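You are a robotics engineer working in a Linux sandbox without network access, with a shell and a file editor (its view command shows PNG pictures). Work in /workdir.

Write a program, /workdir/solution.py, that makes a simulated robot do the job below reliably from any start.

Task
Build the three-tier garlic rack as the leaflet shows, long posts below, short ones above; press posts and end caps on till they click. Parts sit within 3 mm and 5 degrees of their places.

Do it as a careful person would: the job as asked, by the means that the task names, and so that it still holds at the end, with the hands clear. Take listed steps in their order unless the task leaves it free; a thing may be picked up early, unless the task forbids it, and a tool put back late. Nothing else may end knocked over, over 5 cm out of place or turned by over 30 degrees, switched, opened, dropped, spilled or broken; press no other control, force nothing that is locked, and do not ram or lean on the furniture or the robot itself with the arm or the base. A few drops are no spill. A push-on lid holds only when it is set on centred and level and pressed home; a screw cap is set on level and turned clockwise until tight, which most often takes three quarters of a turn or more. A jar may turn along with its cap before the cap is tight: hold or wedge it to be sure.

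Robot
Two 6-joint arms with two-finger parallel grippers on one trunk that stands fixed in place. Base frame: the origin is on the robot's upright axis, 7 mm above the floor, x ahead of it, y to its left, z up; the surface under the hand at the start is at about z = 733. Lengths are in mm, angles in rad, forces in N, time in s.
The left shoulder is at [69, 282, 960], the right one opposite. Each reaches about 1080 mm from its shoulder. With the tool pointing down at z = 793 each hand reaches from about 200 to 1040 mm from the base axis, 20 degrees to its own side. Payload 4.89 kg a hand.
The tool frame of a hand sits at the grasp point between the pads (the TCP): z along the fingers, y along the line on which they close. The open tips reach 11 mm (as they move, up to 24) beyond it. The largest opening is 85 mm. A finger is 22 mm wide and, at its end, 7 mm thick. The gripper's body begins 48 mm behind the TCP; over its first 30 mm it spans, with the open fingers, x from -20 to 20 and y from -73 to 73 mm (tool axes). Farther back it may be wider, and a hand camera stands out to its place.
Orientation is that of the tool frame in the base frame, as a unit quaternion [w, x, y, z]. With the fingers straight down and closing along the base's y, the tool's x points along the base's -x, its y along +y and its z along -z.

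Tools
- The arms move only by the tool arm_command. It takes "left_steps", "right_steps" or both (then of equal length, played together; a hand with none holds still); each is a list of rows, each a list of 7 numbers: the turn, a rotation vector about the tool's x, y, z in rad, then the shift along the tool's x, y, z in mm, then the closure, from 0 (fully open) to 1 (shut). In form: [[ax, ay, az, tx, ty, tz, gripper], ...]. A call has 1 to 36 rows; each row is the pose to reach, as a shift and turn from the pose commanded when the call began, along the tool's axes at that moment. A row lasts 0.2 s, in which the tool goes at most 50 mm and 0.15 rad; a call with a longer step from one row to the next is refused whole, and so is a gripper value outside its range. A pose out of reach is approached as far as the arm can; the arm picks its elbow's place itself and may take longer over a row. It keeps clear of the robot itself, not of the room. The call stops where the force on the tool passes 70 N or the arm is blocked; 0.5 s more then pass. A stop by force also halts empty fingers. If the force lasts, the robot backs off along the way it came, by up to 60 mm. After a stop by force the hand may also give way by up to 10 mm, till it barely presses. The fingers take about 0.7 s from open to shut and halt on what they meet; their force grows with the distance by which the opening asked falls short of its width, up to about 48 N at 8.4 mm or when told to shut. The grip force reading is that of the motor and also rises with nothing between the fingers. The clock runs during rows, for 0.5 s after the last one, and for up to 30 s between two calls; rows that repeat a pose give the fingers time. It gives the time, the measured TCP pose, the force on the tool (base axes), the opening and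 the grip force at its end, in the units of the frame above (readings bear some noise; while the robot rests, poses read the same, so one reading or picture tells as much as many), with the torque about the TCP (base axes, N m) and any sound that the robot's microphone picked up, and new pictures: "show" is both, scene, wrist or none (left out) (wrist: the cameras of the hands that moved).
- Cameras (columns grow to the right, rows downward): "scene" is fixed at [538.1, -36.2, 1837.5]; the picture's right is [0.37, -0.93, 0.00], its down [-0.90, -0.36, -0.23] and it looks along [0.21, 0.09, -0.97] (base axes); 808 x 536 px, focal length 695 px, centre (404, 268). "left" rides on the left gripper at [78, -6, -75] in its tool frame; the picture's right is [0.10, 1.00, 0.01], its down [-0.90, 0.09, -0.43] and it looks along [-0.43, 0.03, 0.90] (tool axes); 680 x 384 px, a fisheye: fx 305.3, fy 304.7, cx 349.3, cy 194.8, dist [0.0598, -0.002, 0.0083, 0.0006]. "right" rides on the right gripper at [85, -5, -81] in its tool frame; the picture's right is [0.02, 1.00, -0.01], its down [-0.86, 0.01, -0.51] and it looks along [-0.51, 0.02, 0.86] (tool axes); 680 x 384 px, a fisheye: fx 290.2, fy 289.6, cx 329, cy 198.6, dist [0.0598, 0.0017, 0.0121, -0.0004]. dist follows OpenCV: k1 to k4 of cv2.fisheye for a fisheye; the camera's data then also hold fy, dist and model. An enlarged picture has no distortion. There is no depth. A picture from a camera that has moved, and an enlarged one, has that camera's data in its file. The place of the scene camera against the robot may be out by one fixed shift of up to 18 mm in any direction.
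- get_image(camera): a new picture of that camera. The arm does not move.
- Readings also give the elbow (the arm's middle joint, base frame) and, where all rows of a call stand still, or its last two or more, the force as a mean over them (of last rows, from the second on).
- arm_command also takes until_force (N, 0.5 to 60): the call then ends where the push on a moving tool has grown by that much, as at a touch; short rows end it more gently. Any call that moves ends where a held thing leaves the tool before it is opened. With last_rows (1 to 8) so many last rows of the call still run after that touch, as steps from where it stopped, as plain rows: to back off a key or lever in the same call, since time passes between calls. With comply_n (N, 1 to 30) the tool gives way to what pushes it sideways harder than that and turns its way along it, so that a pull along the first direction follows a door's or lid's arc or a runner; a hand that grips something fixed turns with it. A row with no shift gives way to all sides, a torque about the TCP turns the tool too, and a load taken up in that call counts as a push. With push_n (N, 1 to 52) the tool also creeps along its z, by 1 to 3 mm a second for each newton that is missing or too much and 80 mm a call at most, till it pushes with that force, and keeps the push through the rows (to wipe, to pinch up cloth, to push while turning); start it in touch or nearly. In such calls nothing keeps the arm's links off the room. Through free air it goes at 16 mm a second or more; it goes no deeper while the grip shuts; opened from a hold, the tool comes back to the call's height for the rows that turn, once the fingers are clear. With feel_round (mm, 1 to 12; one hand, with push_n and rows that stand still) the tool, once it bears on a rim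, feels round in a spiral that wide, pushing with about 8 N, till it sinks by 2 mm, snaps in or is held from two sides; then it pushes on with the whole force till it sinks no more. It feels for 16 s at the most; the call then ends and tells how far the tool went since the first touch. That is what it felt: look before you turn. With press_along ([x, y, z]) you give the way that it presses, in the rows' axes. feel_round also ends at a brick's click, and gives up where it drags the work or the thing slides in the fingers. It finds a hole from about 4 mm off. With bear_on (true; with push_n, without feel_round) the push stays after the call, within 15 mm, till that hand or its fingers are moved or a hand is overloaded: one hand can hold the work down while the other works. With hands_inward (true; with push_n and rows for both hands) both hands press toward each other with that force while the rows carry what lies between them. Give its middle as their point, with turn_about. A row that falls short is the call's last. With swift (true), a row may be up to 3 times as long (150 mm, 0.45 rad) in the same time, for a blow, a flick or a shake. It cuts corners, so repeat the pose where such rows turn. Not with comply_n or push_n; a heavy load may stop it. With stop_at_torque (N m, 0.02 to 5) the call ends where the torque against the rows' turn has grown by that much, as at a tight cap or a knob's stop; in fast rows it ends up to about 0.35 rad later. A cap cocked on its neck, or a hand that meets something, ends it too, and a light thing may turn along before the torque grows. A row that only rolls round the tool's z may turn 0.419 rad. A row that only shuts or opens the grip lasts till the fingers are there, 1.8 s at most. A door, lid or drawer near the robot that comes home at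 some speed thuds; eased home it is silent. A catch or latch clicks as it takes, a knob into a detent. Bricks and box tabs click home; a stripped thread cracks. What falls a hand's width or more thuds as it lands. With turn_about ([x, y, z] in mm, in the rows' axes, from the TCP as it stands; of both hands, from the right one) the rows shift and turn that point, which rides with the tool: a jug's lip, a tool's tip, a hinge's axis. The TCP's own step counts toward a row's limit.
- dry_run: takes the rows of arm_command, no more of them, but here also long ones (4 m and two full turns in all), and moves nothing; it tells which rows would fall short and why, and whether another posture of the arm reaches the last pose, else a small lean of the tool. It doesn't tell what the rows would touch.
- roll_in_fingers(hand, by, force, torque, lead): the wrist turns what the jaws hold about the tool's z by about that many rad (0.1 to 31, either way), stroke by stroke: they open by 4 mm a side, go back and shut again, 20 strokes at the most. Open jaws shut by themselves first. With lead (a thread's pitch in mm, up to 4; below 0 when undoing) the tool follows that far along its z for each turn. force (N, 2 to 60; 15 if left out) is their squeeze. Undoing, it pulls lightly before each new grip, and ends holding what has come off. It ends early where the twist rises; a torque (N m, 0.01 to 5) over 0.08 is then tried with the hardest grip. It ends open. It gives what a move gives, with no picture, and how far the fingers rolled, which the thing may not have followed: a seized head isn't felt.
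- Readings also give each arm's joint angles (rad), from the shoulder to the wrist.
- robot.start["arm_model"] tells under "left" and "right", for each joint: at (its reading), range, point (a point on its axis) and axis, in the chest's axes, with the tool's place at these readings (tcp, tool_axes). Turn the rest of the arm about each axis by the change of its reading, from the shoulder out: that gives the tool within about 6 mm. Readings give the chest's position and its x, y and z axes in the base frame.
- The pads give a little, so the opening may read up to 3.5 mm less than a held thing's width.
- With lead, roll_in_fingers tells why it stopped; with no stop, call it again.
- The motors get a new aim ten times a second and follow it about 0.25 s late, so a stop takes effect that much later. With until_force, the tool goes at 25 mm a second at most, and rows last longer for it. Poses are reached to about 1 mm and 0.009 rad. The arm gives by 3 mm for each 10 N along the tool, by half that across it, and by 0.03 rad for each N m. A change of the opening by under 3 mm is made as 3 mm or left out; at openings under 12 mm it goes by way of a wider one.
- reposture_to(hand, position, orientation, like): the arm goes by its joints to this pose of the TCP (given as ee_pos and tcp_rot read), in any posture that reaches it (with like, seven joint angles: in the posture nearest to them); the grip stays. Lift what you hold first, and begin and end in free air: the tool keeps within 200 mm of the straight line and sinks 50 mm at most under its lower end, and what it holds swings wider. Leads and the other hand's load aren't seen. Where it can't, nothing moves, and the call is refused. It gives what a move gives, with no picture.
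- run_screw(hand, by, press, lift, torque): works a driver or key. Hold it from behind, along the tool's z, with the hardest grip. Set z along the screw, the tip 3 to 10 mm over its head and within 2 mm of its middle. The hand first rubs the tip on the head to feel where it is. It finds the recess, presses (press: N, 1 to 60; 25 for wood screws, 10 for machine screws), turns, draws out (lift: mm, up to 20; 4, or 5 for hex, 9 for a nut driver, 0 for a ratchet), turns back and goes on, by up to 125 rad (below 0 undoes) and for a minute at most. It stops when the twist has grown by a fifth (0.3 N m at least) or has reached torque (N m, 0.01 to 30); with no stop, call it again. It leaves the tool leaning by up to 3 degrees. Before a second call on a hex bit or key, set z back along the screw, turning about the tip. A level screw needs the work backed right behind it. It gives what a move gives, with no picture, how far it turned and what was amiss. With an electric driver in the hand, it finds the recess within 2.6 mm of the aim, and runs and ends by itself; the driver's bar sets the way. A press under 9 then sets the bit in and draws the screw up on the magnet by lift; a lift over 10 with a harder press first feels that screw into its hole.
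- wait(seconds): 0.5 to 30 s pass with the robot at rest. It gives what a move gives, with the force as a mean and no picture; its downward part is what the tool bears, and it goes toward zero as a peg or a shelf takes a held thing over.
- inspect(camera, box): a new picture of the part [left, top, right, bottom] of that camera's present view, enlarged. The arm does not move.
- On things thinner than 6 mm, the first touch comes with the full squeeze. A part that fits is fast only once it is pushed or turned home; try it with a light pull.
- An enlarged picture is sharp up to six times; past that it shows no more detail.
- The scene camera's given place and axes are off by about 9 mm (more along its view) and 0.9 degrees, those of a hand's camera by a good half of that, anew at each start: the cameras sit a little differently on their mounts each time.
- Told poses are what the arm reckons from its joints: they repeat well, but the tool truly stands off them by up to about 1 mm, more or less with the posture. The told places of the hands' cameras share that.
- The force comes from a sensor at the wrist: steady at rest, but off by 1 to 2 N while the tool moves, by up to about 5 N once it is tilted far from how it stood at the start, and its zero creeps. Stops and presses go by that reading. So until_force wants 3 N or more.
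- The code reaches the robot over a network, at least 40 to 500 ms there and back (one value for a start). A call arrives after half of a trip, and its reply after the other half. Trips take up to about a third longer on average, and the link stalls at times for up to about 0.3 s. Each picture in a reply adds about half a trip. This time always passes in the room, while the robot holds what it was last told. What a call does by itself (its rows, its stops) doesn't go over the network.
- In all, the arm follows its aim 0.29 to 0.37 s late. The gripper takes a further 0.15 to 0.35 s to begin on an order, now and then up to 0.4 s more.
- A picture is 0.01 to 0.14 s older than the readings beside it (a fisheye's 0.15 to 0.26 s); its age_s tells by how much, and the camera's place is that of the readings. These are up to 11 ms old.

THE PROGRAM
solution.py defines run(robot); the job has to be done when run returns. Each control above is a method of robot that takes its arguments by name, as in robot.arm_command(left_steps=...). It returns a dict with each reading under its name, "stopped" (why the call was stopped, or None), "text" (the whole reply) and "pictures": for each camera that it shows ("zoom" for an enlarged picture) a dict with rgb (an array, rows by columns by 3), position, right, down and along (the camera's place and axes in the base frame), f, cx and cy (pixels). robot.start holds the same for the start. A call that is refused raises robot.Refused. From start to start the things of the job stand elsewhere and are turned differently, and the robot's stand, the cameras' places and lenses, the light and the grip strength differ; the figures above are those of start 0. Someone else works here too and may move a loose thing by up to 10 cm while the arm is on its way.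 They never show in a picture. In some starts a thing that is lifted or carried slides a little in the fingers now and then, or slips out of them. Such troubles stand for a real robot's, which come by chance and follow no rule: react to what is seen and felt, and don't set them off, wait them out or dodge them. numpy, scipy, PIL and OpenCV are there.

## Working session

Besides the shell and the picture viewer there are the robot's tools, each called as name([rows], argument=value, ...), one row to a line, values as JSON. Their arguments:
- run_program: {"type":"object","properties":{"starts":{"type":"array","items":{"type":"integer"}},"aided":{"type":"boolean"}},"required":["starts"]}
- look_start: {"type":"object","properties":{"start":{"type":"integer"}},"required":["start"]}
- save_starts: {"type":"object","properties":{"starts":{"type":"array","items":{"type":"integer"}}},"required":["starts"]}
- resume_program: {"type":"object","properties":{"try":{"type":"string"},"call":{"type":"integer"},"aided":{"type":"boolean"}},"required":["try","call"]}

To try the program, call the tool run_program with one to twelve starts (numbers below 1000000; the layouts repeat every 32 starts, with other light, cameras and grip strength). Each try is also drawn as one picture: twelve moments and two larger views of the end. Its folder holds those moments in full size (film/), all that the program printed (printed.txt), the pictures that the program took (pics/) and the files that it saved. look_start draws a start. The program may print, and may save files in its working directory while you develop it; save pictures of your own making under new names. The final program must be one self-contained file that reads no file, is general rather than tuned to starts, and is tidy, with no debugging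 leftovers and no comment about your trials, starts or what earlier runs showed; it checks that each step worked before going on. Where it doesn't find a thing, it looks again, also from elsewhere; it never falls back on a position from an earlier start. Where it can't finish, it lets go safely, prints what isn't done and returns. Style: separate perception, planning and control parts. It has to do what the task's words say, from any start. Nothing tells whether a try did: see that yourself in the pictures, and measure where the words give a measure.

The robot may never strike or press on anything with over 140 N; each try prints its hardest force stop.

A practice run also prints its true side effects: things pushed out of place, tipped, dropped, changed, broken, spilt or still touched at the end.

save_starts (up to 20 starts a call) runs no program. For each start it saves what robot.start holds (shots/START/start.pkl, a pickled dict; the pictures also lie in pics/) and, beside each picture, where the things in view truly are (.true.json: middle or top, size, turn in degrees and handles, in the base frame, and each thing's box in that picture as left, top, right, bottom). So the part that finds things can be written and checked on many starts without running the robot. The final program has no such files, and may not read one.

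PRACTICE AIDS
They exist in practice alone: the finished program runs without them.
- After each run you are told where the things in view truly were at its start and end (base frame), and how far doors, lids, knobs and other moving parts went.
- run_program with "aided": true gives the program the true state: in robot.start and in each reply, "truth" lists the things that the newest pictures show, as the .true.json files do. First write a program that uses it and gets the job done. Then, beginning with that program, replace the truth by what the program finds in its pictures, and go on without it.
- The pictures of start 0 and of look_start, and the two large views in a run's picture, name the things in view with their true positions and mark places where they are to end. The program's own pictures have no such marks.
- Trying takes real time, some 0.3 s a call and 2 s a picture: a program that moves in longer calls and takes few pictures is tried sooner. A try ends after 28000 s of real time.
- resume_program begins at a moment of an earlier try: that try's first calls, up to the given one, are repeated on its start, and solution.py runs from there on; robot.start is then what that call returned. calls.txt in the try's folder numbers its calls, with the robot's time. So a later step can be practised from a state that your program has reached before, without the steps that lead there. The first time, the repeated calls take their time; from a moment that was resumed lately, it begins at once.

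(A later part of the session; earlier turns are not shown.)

View /workdir/dev/t.jpg

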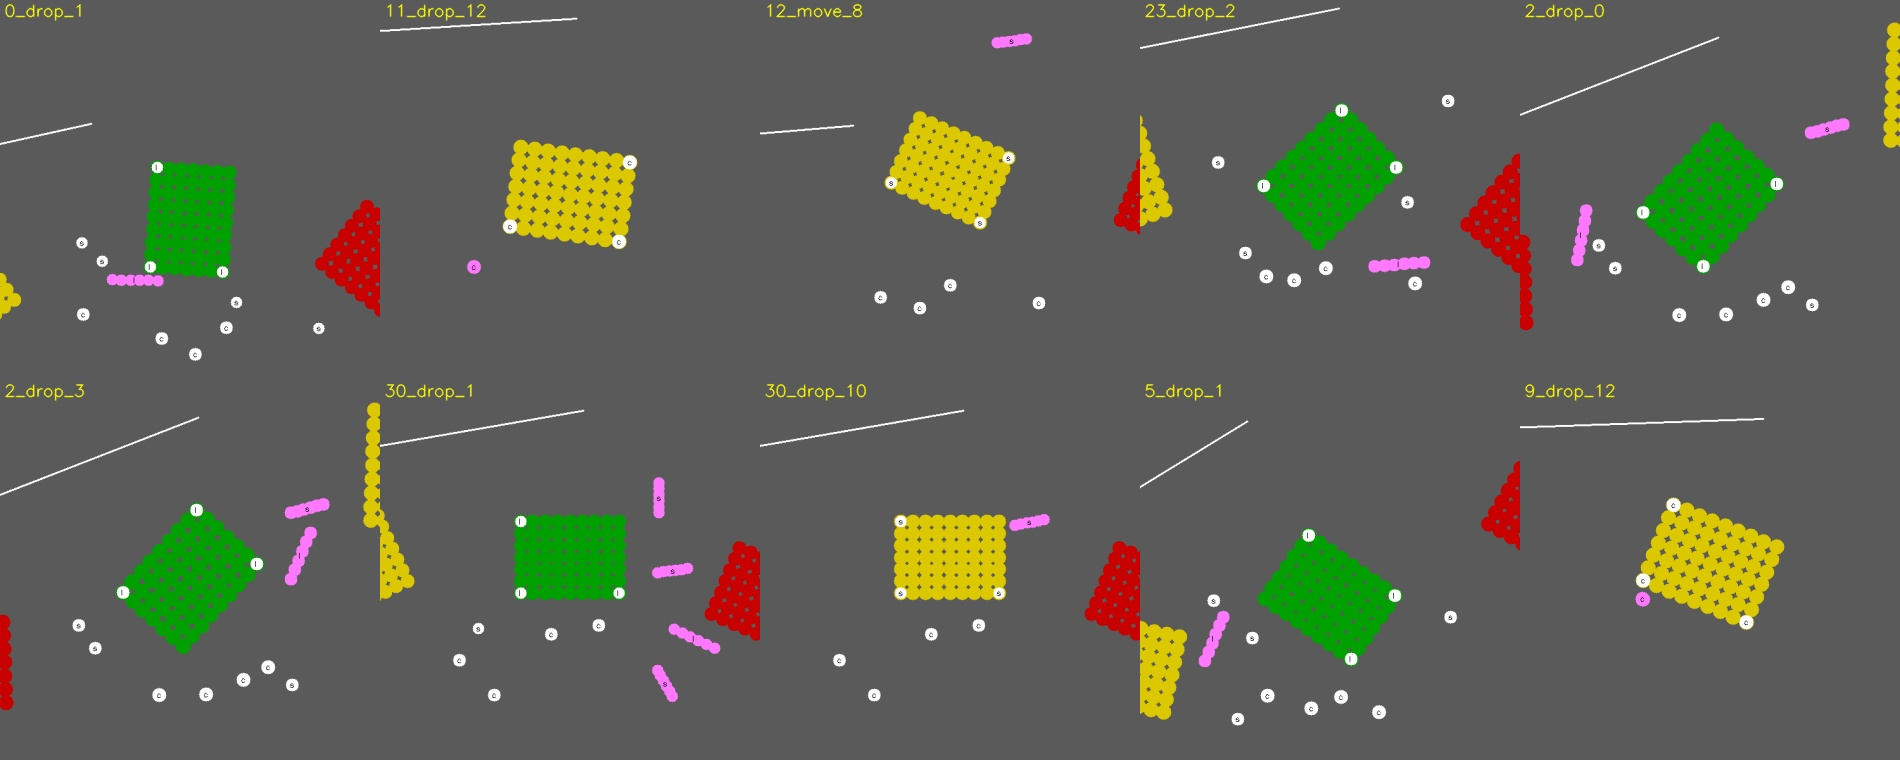

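```bash
cd /workdir && ls -la . src dev bak && wc -l src/*.py
```

```text
.:
total 148
drwxr-xr-x  9 agent agent   4096 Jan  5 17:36 .
drwxr-xr-x 22 root  root    4096 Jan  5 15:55 ..
drwxr-xr-x  2 agent agent   4096 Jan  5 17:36 bak
drwxr-xr-x  2 agent agent   4096 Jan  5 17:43 dev
-rwxr-xr-x  1 agent agent    189 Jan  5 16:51 mk.sh
drwxr-xr-x  2 agent agent   4096 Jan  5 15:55 pics
drwxr-xr-x 26 agent agent   4096 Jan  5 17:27 runs
drwxr-xr-x 54 agent agent   4096 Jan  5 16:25 shots
-rw-r--r--  1 agent agent 103518 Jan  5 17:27 solution.py
drwxr-xr-x  2 agent agent   4096 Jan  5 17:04 src
drwxr-xr-x  3 agent agent   4096 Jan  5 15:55 start0

bak:
total 104
drwxr-xr-x 2 agent agent  4096 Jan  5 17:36 .
drwxr-xr-x 9 agent agent  4096 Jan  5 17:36 ..
-rw-r--r-- 1 agent agent 97903 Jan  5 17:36 v1.py

dev:
total 4976
drwxr-xr-x 2 agent agent   4096 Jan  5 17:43 .
drwxr-xr-x 9 agent agent   4096 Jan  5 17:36 ..
-rw-r--r-- 1 agent agent   3520 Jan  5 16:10 base.py
-rw-r--r-- 1 agent agent   2656 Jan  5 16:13 dims.py
-rw-r--r-- 1 agent agent   1716 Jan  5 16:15 e1.py
-rw-r--r-- 1 agent agent   6196 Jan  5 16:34 e2.py
-rw-r--r-- 1 agent agent   3325 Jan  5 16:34 exp.py
-rw-r--r-- 1 agent agent 587841 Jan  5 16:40 lay.png
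-rw-r--r-- 1 agent agent   1104 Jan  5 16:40 lay.py
-rwxr-xr-x 1 agent agent    362 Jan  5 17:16 lg.sh
-rw-r--r-- 1 agent agent   3118 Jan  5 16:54 lib.py
-rw-r--r-- 1 agent agent 550420 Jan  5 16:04 m0.jpg
-rw-r--r-- 1 agent agent 551114 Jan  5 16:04 m12.jpg
-rw-r--r-- 1 agent agent 583141 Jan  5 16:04 m18.jpg
-rw-r--r-- 1 agent agent 572059 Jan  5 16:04 m24.jpg
-rw-r--r-- 1 agent agent 550751 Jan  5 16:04 m30.jpg
-rw-r--r-- 1 agent agent 552467 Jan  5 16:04 m6.jpg
-rw-r--r-- 1 agent agent   2396 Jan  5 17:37 mc.py
-rw-r--r-- 1 agent agent  10871 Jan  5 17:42 mc.txt
-rw-r--r-- 1 agent agent    421 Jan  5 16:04 mont.py
-rw-r--r-- 1 agent agent   5460 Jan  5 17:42 o1.txt
-rw-r--r-- 1 agent agent   5411 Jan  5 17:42 o2.txt
-rwxr-xr-x 1 agent agent    218 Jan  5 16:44 par.sh
-rw-r--r-- 1 agent agent   2892 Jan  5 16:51 simplan.py
-rw-r--r-- 1 agent agent   1200 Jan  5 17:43 stuck.py
-rw-r--r-- 1 agent agent    164 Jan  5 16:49 sub.py
-rw-r--r-- 1 agent agent   1069 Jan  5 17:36 sum.py
-rw-r--r-- 1 agent agent 170268 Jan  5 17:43 t.jpg
-rw-r--r-- 1 agent agent 272098 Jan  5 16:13 t0.jpg
-rw-r--r-- 1 agent agent    559 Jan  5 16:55 t1.py
-rw-r--r-- 1 agent agent    843 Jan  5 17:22 t2.py
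-rw-r--r-- 1 agent agent 270750 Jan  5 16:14 t28.jpg
-rw-r--r-- 1 agent agent    530 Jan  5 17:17 t3.py
-rw-r--r-- 1 agent agent    778 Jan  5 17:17 t4.py
-rw-r--r-- 1 agent agent 261237 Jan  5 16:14 t5.jpg
-rw-r--r-- 1 agent agent   1561 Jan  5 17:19 t5.py
-rw-r--r-- 1 agent agent   1319 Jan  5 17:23 t6.py
-rw-r--r-- 1 agent agent   1197 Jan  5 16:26 tf.py
-rw-r--r-- 1 agent agent    644 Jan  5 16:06 tile.py
-rw-r--r-- 1 agent agent   1569 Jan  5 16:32 tp.py
-rw-r--r-- 1 agent agent   5615 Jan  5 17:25 trace.py
-rw-r--r-- 1 agent agent    335 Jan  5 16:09 truth.py

src:
total 116
drwxr-xr-x 2 agent agent  4096 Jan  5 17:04 .
drwxr-xr-x 9 agent agent  4096 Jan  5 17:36 ..
-rw-r--r-- 1 agent agent 17091 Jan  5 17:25 a_model.py
-rw-r--r-- 1 agent agent 15405 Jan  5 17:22 b_fit.py
-rw-r--r-- 1 agent agent 11997 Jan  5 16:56 c_find.py
-rw-r--r-- 1 agent agent  7610 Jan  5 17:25 d_world.py
-rw-r--r-- 1 agent agent 25492 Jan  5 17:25 e_plan.py
-rw-r--r-- 1 agent agent  7937 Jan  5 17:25 f_control.py
-rw-r--r-- 1 agent agent 12371 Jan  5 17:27 g_job.py
  396 src/a_model.py
  289 src/b_fit.py
  228 src/c_find.py
  157 src/d_world.py
  456 src/e_plan.py
  153 src/f_control.py
  261 src/g_job.py
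 1940 total
```

```bash
cd /workdir && cat src/a_model.py
```

```text
"""Builds the three-tier garlic rack shown on the leaflet.

Parts of this file: the model of the things, perception, planning, control and the job itself.
Lengths are in mm, angles in rad and forces in N, all in the base frame unless said otherwise.
"""
from contextlib import suppress
from dataclasses import dataclass
from functools import lru_cache

import cv2
import numpy as np
from scipy.optimize import linear_sum_assignment
from scipy.spatial import ConvexHull
from scipy.spatial.transform import Rotation

# ======================================================================================
# Model: geometry and the shapes of the things
# ======================================================================================

UP = np.array([0.0, 0.0, 1.0])
SIDES = ("left", "right")
COLOURS = ("green", "yellow", "red")
POSTS = ("long post", "short post")
PARTS = (*POSTS, "cap")

# Proportions of the kit at scale 1. The scale itself is measured at every start.
PITCH_X, PITCH_Y = 164.0, 120.0
BOSS_RADIUS, BOSS_HEIGHT = 12.0, 42.0
WALL_HALF, WALL_TOP, FLOOR_TOP = 2.0, 41.3, 4.0
PEG_RADIUS, PEG_HEIGHT, PEG_TIP_RADIUS, PEG_TIP_HEIGHT = 4.05, 9.9, 2.8, 2.0
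POST_RADIUS, LONG_POST, SHORT_POST = 10.05, 85.0, 60.0
CAP_RADIUS, CAP_HEIGHT, CAP_TOP_RADIUS, CAP_SHOULDER = 11.0, 20.8, 7.15, 15.5
SHEET_WIDTH, SHEET_HEIGHT, SHEET_LEAN = 425.0, 308.0, 0.524
SEATED = 4.5  # nearer than this to its place, a thing is over its peg and not on top of it
CORNERS = np.array([[1, 1], [-1, 1], [-1, -1], [1, -1]])


def unit(v):
    v = np.asarray(v, float)
    return v / np.maximum(np.linalg.norm(v, axis=-1, keepdims=True), 1e-12)


def turn(vector):
    """Rotation matrix (or matrices) of a rotation vector."""
    return Rotation.from_rotvec(vector).as_matrix()


def turn_vector(matrix):
    return Rotation.from_matrix(matrix).as_rotvec()


def yawed(angle):
    return turn(np.multiply.outer(angle, UP))


def angle_between(a, b):
    return np.arccos(np.clip(np.sum(unit(a) * unit(b), axis=-1), -1.0, 1.0))


def pose_of(position, axes):
    """Homogeneous matrix (or matrices) of a frame."""
    pose = np.zeros(np.broadcast_shapes(np.shape(position)[:-1], np.shape(axes)[:-2]) + (4, 4))
    pose[..., :3, :3], pose[..., :3, 3], pose[..., 3, 3] = axes, position, 1
    return pose


def shifted(pose, shift):
    return pose_of(pose[..., :3, 3] + shift, pose[..., :3, :3])


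def placed(pose, points):
    """Points given in a frame (or in each of several), in the base frame."""
    return points @ np.swapaxes(pose[..., :3, :3], -1, -2) + pose[..., None, :3, 3]


class Shape:
    """A solid of upright cones (x, y, z0, z1, r0, r1) and boxes (low corner, high corner)."""

    def __init__(self, cones=(), boxes=(), lines=()):
        self.cones = np.array(cones, float).reshape(-1, 6)
        self.boxes = np.array(boxes, float).reshape(-1, 2, 3)
        self.lines = np.array(lines, float).reshape(-1, 2, 3)
        extremes = [self.boxes.reshape(-1, 3)]
        for x, y, z0, z1, r, _ in self.cones:
            extremes.append([[x - r, y - r, z0], [x + r, y + r, z1]])
        extremes = np.vstack(extremes)
        self.low, self.high = extremes.min(0), extremes.max(0)
        self.middle = (self.low + self.high) / 2
        self.reach = np.linalg.norm(self.high - self.low) / 2

    def first_hit(self, eye, rays):
        """Multiple of each ray at which it enters the solid; inf where it misses."""
        best = np.full(len(rays), np.inf)
        rays = np.where(np.abs(rays) < 1e-9, 1e-9, rays)
        if len(self.boxes):
            ends = (self.boxes - eye)[None] / rays[:, None, None, :]
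            enter, leave = ends.min(2).max(2), ends.max(2).min(2)
            best = np.where((enter < leave) & (enter > 0), enter, np.inf).min(1)
        if len(self.cones):
            x, y, z0, z1, r0, r1 = self.cones.T
            dx, dy, dz = rays.T[:, :, None]
            ox, oy, slope = eye[0] - x, eye[1] - y, (r1 - r0) / (z1 - z0)
            radius = r0 + slope * (eye[2] - z0)
            a = dx * dx + dy * dy - (slope * dz) ** 2 + 1e-12
            b = ox * dx + oy * dy - radius * slope * dz
            square = b * b - a * (ox * ox + oy * oy - radius * radius)
            for sign, z, r in ((-1, z0, r0), (1, z1, r1)):
                side = (sign * np.sqrt(np.abs(square)) - b) / a
                height = eye[2] + side * dz
                side = np.where((square > 0) & (height > z0) & (height < z1) & (side > 0), side, np.inf)
                end = (z - eye[2]) / dz
                end = np.where(((ox + end * dx) ** 2 + (oy + end * dy) ** 2 < r * r) & (end > 0), end, np.inf)
                best = np.minimum(best, np.minimum(side, end).min(1))
        return best

    def distance(self, points):
        """Distance of points from the solid, negative inside it."""
        best = np.full(len(points), np.inf)
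        for low, high in self.boxes:
            gap = np.maximum(low - points, points - high)
            best = np.minimum(best, np.linalg.norm(np.maximum(gap, 0), axis=1) + np.minimum(gap.max(1), 0))
        for x, y, z0, z1, r, _ in self.cones:
            across = np.hypot(points[:, 0] - x, points[:, 1] - y) - r
            along = np.maximum(z0 - points[:, 2], points[:, 2] - z1)
            outside = np.hypot(np.maximum(across, 0), np.maximum(along, 0))
            best = np.minimum(best, outside + np.minimum(np.maximum(across, along), 0))
        return best

    def edges(self, eye):
        """Points on rims and outlines, their tangents and, on the rims of end faces, their radius vectors."""
        rows = []
        for x, y, z0, z1, r0, r1 in self.cones:
            angles = np.linspace(0, 2 * np.pi, 32 if r0 > 6 else 12, endpoint=False)
            out = np.column_stack([np.cos(angles), np.sin(angles), 0 * angles])
            covered = np.any((np.abs(self.cones[:, 2] - z1) < 0.01) & (np.abs(self.cones[:, 4] - r1) < 0.01))
            rows.append(np.hstack([[x, y, z1] + r1 * out, np.cross(UP, out), r1 * out * (not covered)]))
            if z0 == 0:
                rows.append(np.hstack([[x, y, z0] + r0 * out, np.cross(UP, out), r0 * out]))
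            radius = r0 + (r1 - r0) * (eye[2] - z0) / (z1 - z0)
            span = np.hypot(eye[0] - x, eye[1] - y)
            if span > abs(radius):
                for sign in (-1, 1):
                    angle = np.arctan2(eye[1] - y, eye[0] - x) + sign * np.arccos(radius / span)
                    way = np.array([np.cos(angle), np.sin(angle), 0])
                    rows.append(self._along([x, y, z0] + r0 * way, [x, y, z1] + r1 * way, 3.3))
        rows += [self._along(a, b, 5.3) for a, b in self.lines]
        rows = np.vstack(rows)
        return rows[:, :3], rows[:, 3:6], rows[:, 6:]

    @staticmethod
    def _along(a, b, step):
        count = int(np.linalg.norm(b - a) / step) + 1
        points = a + np.outer((np.arange(count) + 0.5) / count, b - a)
        return np.hstack([points, np.tile(unit(b - a), (count, 1)), 0 * points])


def pegged(x, y, radius, height):
    """Cones of a cylinder with a peg on top."""
    neck = height + PEG_HEIGHT - PEG_TIP_HEIGHT
    return [(x, y, 0, height, radius, radius), (x, y, height, neck, PEG_RADIUS, PEG_RADIUS),
            (x, y, neck, height + PEG_HEIGHT, PEG_RADIUS, PEG_TIP_RADIUS)]


def basket_shape():
    half = np.array([PITCH_X, PITCH_Y]) / 2
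    cones = [cone for corner in CORNERS * half for cone in pegged(*corner, BOSS_RADIUS, BOSS_HEIGHT)]
    boxes, lines = [([*-half, 0], [*half, FLOOR_TOP])], []
    for out in np.array([[1, 0], [-1, 0], [0, 1], [0, -1]]):
        along = np.abs(out[::-1])
        outer, inner = out * (half + WALL_HALF), out * (half - WALL_HALF)
        ends = np.array([[*(outer + along * half), WALL_TOP], [*(inner - along * half), 0]])
        boxes.append((ends.min(0), ends.max(0)))
        free = along * (half - BOSS_RADIUS)
        lines += [([*(outer - free), z], [*(outer + free), z]) for z in (0, WALL_TOP)]
    return Shape(cones, boxes, lines)


@lru_cache(None)
def shape_of(kind):
    if kind == "basket":
        return basket_shape()
    if kind == "cap":
        return Shape([(0, 0, 0, CAP_SHOULDER, CAP_RADIUS, CAP_RADIUS),
                      (0, 0, CAP_SHOULDER, CAP_HEIGHT, CAP_RADIUS, CAP_TOP_RADIUS)])
    if kind == "leaflet":  # the room that the sheet and its prop take up
        return Shape(boxes=[([-6, -SHEET_WIDTH / 2 - 6, -10], [200, SHEET_WIDTH / 2 + 30, SHEET_HEIGHT + 15])])
    if kind == "sheet":
        rim = [[0, y * SHEET_WIDTH / 2, (z + 1) * SHEET_HEIGHT / 2] for y, z in CORNERS]
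        return Shape(boxes=[(rim[2], np.add(rim[0], [0.5, 0, 0]))], lines=[(rim[i - 1], rim[i]) for i in range(4)])
    return Shape(pegged(0, 0, POST_RADIUS, LONG_POST if kind == "long post" else SHORT_POST))


@lru_cache(None)
def finger_shape(opening, margin):
    """What the fingers hide from the hand's camera, in the tool frame."""
    half, drop = opening / 2, finger_drop(opening)
    blocks = [([-11, half, -27 + drop], [11, half + 8, 11 + drop]),
              ([-11, half + 6, -27 + drop], [11, half + 15, -6 + drop]),
              ([-18, half, -47 + drop], [18, half + 33, -25 + drop]),
              ([-20, half / 2, -90], [20, 73, -40 + drop]),
              ([-36, 0, -90], [36, 73, -60])]
    boxes = []
    for block in np.array(blocks):
        for ends in (block, block * [1, -1, 1]):
            boxes.append((ends.min(0) - margin, ends.max(0) + margin))
    return Shape(boxes=boxes)


def finger_drop(opening):
    """How much farther the fingers reach at this opening than when fully open."""
    return np.sqrt(57.5 ** 2 - (opening / 2 - 5.7) ** 2) - 44.3


class Thing:
    """A shape with a pose. The origin of a part is the middle of its foot, and its z is its axis."""

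    def __init__(self, kind, position, axes=None, scale=1.0, colour="white", shape=None):
        self.kind, self.colour, self.scale = kind, colour, scale
        self.position = np.array(position, float)
        self.axes = np.eye(3) if axes is None else np.array(axes, float)
        self.shape = shape or shape_of(kind)
        self.shaded = False  # in the hand's shadow, a thing may be darker as well as brighter than what is behind it

    @property
    def name(self):
        return f"{self.colour} basket" if self.kind == "basket" else self.kind

    @property
    def pose(self):
        return pose_of(self.position, self.axes)

    @pose.setter
    def pose(self, pose):
        self.position, self.axes = pose[:3, 3].copy(), pose[:3, :3].copy()

    @property
    def upright(self):
        return self.axis[2] > 0.9

    @property
    def middle(self):
        return self.to_world(self.shape.middle)

    @property
    def axis(self):
        return self.axes[:, 2]

    @property
    def reach(self):
        return self.scale * self.shape.reach

    @property
    def radius(self):
        return self.scale * self.shape.cones[0, 4]

    @property
    def body_height(self):
        """Height of the cylinder that the fingers can hold and that the next part sits on."""
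        return self.scale * self.shape.cones[0, 3]

    def copy(self, move=np.eye(4), shaded=False):
        twin = Thing(self.kind, self.position, self.axes, self.scale, self.colour, self.shape)
        twin.pose, twin.shaded = move @ self.pose, shaded
        return twin

    def to_world(self, points):
        return self.position + self.scale * np.asarray(points) @ self.axes.T

    def to_own(self, points):
        return (np.asarray(points) - self.position) @ self.axes / self.scale

    def first_hit(self, eye, points):
        """Share of the way from the eye to each point at which this thing is met."""
        rays, toward = points - eye, self.middle - eye
        near = toward @ toward - (unit(rays) @ toward) ** 2 < self.reach ** 2
        hits = np.full(len(rays), np.inf)
        if near.any():
            hits[near] = self.shape.first_hit(self.to_own(eye), rays[near] @ self.axes / self.scale)
        return hits

    def distance(self, points):
        return self.scale * self.shape.distance(self.to_own(points))

    def balls(self):
        """Centres and radii of balls that roughly fill the thing."""
        if self.kind == "basket":
            centres = [(x, y, BOSS_RADIUS) for x in np.linspace(-0.5, 0.5, 9) * PITCH_X
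                       for y in np.linspace(-0.5, 0.5, 7) * PITCH_Y]
        else:
            radius = self.radius / self.scale
            centres = np.outer(np.linspace(radius, self.shape.high[2] - radius, 6), UP)
        return self.to_world(centres), np.full(len(centres), self.radius)

    def surroundings(self, margin):
        """Corners of a box round the thing, with a margin to the sides."""
        margins = margin * np.where(np.abs(self.axes[2]) > 0.9, 0.15, 1) + 5
        half = (self.shape.high - self.shape.low) / 2 + margins / self.scale
        return self.to_world(self.shape.middle + half * [(x, y, z) for x, y in CORNERS for z in (-1, 1)])

    def move_onto(self, goal):
        """The least motion that lays this thing on the goal, given its symmetry."""
        if self.kind == "basket":
            flip = np.sign(self.axes[:, 0] @ goal.axes[:, 0])
            axes = goal.axes * [flip, flip, 1]
        else:
            axes = turn(unit(np.cross(self.axis, goal.axis)) * angle_between(self.axis, goal.axis)) @ self.axes
        return pose_of(goal.position, axes) @ np.linalg.inv(self.pose)

    def gap_to(self, goal):
        """How far the thing is from lying on the goal, where it is farthest."""
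        points = self.balls()[0]
        return np.linalg.norm(placed(self.move_onto(goal), points) - points, axis=1).max()


class Balls:
    """A body made of balls, as which the robot's links hide things and stand in the way."""

    def __init__(self, centres, radii):
        self.centres, self.radii = centres, radii
        self.middle = centres.mean(0)
        self.reach = np.max(np.linalg.norm(centres - self.middle, axis=1) + radii)

    def first_hit(self, eye, points):
        length = np.linalg.norm(points - eye, axis=1, keepdims=True)
        along = (points - eye) / length @ (self.centres - eye).T
        met = (np.sum((self.centres - eye) ** 2, axis=1) - along ** 2 < self.radii ** 2) & (along > 0)
        return np.where(met, along / length, np.inf).min(1)

    def distance(self, points):
        return (np.linalg.norm(points[:, None] - self.centres, axis=2) - self.radii).min(1)


class Rack:
    """The places of the leaflet's rack on a site, step by step, and which of them are filled."""

    def __init__(self, site, order):
        self.steps, self.built = [], []
        foot = site.position
        for colour, kind in zip(order, PARTS):
            basket = Thing("basket", foot, site.axes, site.scale, colour)
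            parts = [Thing(kind, basket.to_world([*corner, BOSS_HEIGHT]), site.axes, site.scale)
                     for corner in CORNERS * [PITCH_X / 2, PITCH_Y / 2]]
            self.steps += [[basket], parts]
            foot = foot + (basket.body_height + parts[0].body_height) * UP
        self.base = self.steps[0][0]
        self.places = [place for step in self.steps for place in step]

    def open_places(self):
        """The empty places of the first step that isn't done."""
        steps = ([place for place in step if place not in self.built] for step in self.steps)
        return next((step for step in steps if step), [])

    def step_of(self, thing):
        return next(step for step in self.steps if step[0].name == thing.name)

    def built_before(self, thing):
        """What stands of the rack when this thing's turn comes."""
        earlier = self.places[:self.places.index(self.step_of(thing)[0])]
        return earlier + [place for place in self.built if place not in earlier]

    def top(self):
        """The highest basket that is built in, and the parts on it."""
        return self.built[max(i for i, place in enumerate(self.built) if place.kind == "basket"):]

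    def follow(self, place, seen):
        """Shifts the rack and turns it about the upright so that one of its baskets is where it is seen."""
        way = place.move_onto(seen)[:3, 0]
        spin = yawed(np.arctan2(way[1], way[0]))
        move = pose_of(seen.position - spin @ place.position, spin)
        for member in self.places:
            member.pose = move @ member.pose


@dataclass
class World:
    """What is known of the table and the things on it."""
    ground: float
    scale: float
    leaflet: Thing
    order: list
    loose: list
    outline: np.ndarray = None
    rack: Rack = None

    @property
    def things(self):
        return [*self.loose, *(self.rack.built if self.rack else []), self.leaflet]

    def basket(self, colour):
        """The loose basket of this colour, or None."""
        return next((thing for thing in self.loose if thing.colour == colour), None)

    def inset(self, points):
        """How far points lie inside the part of the table that is known to bear things."""
        return -(points[..., :2] @ self.outline[:, :2].T + self.outline[:, 2]).max(-1)
```

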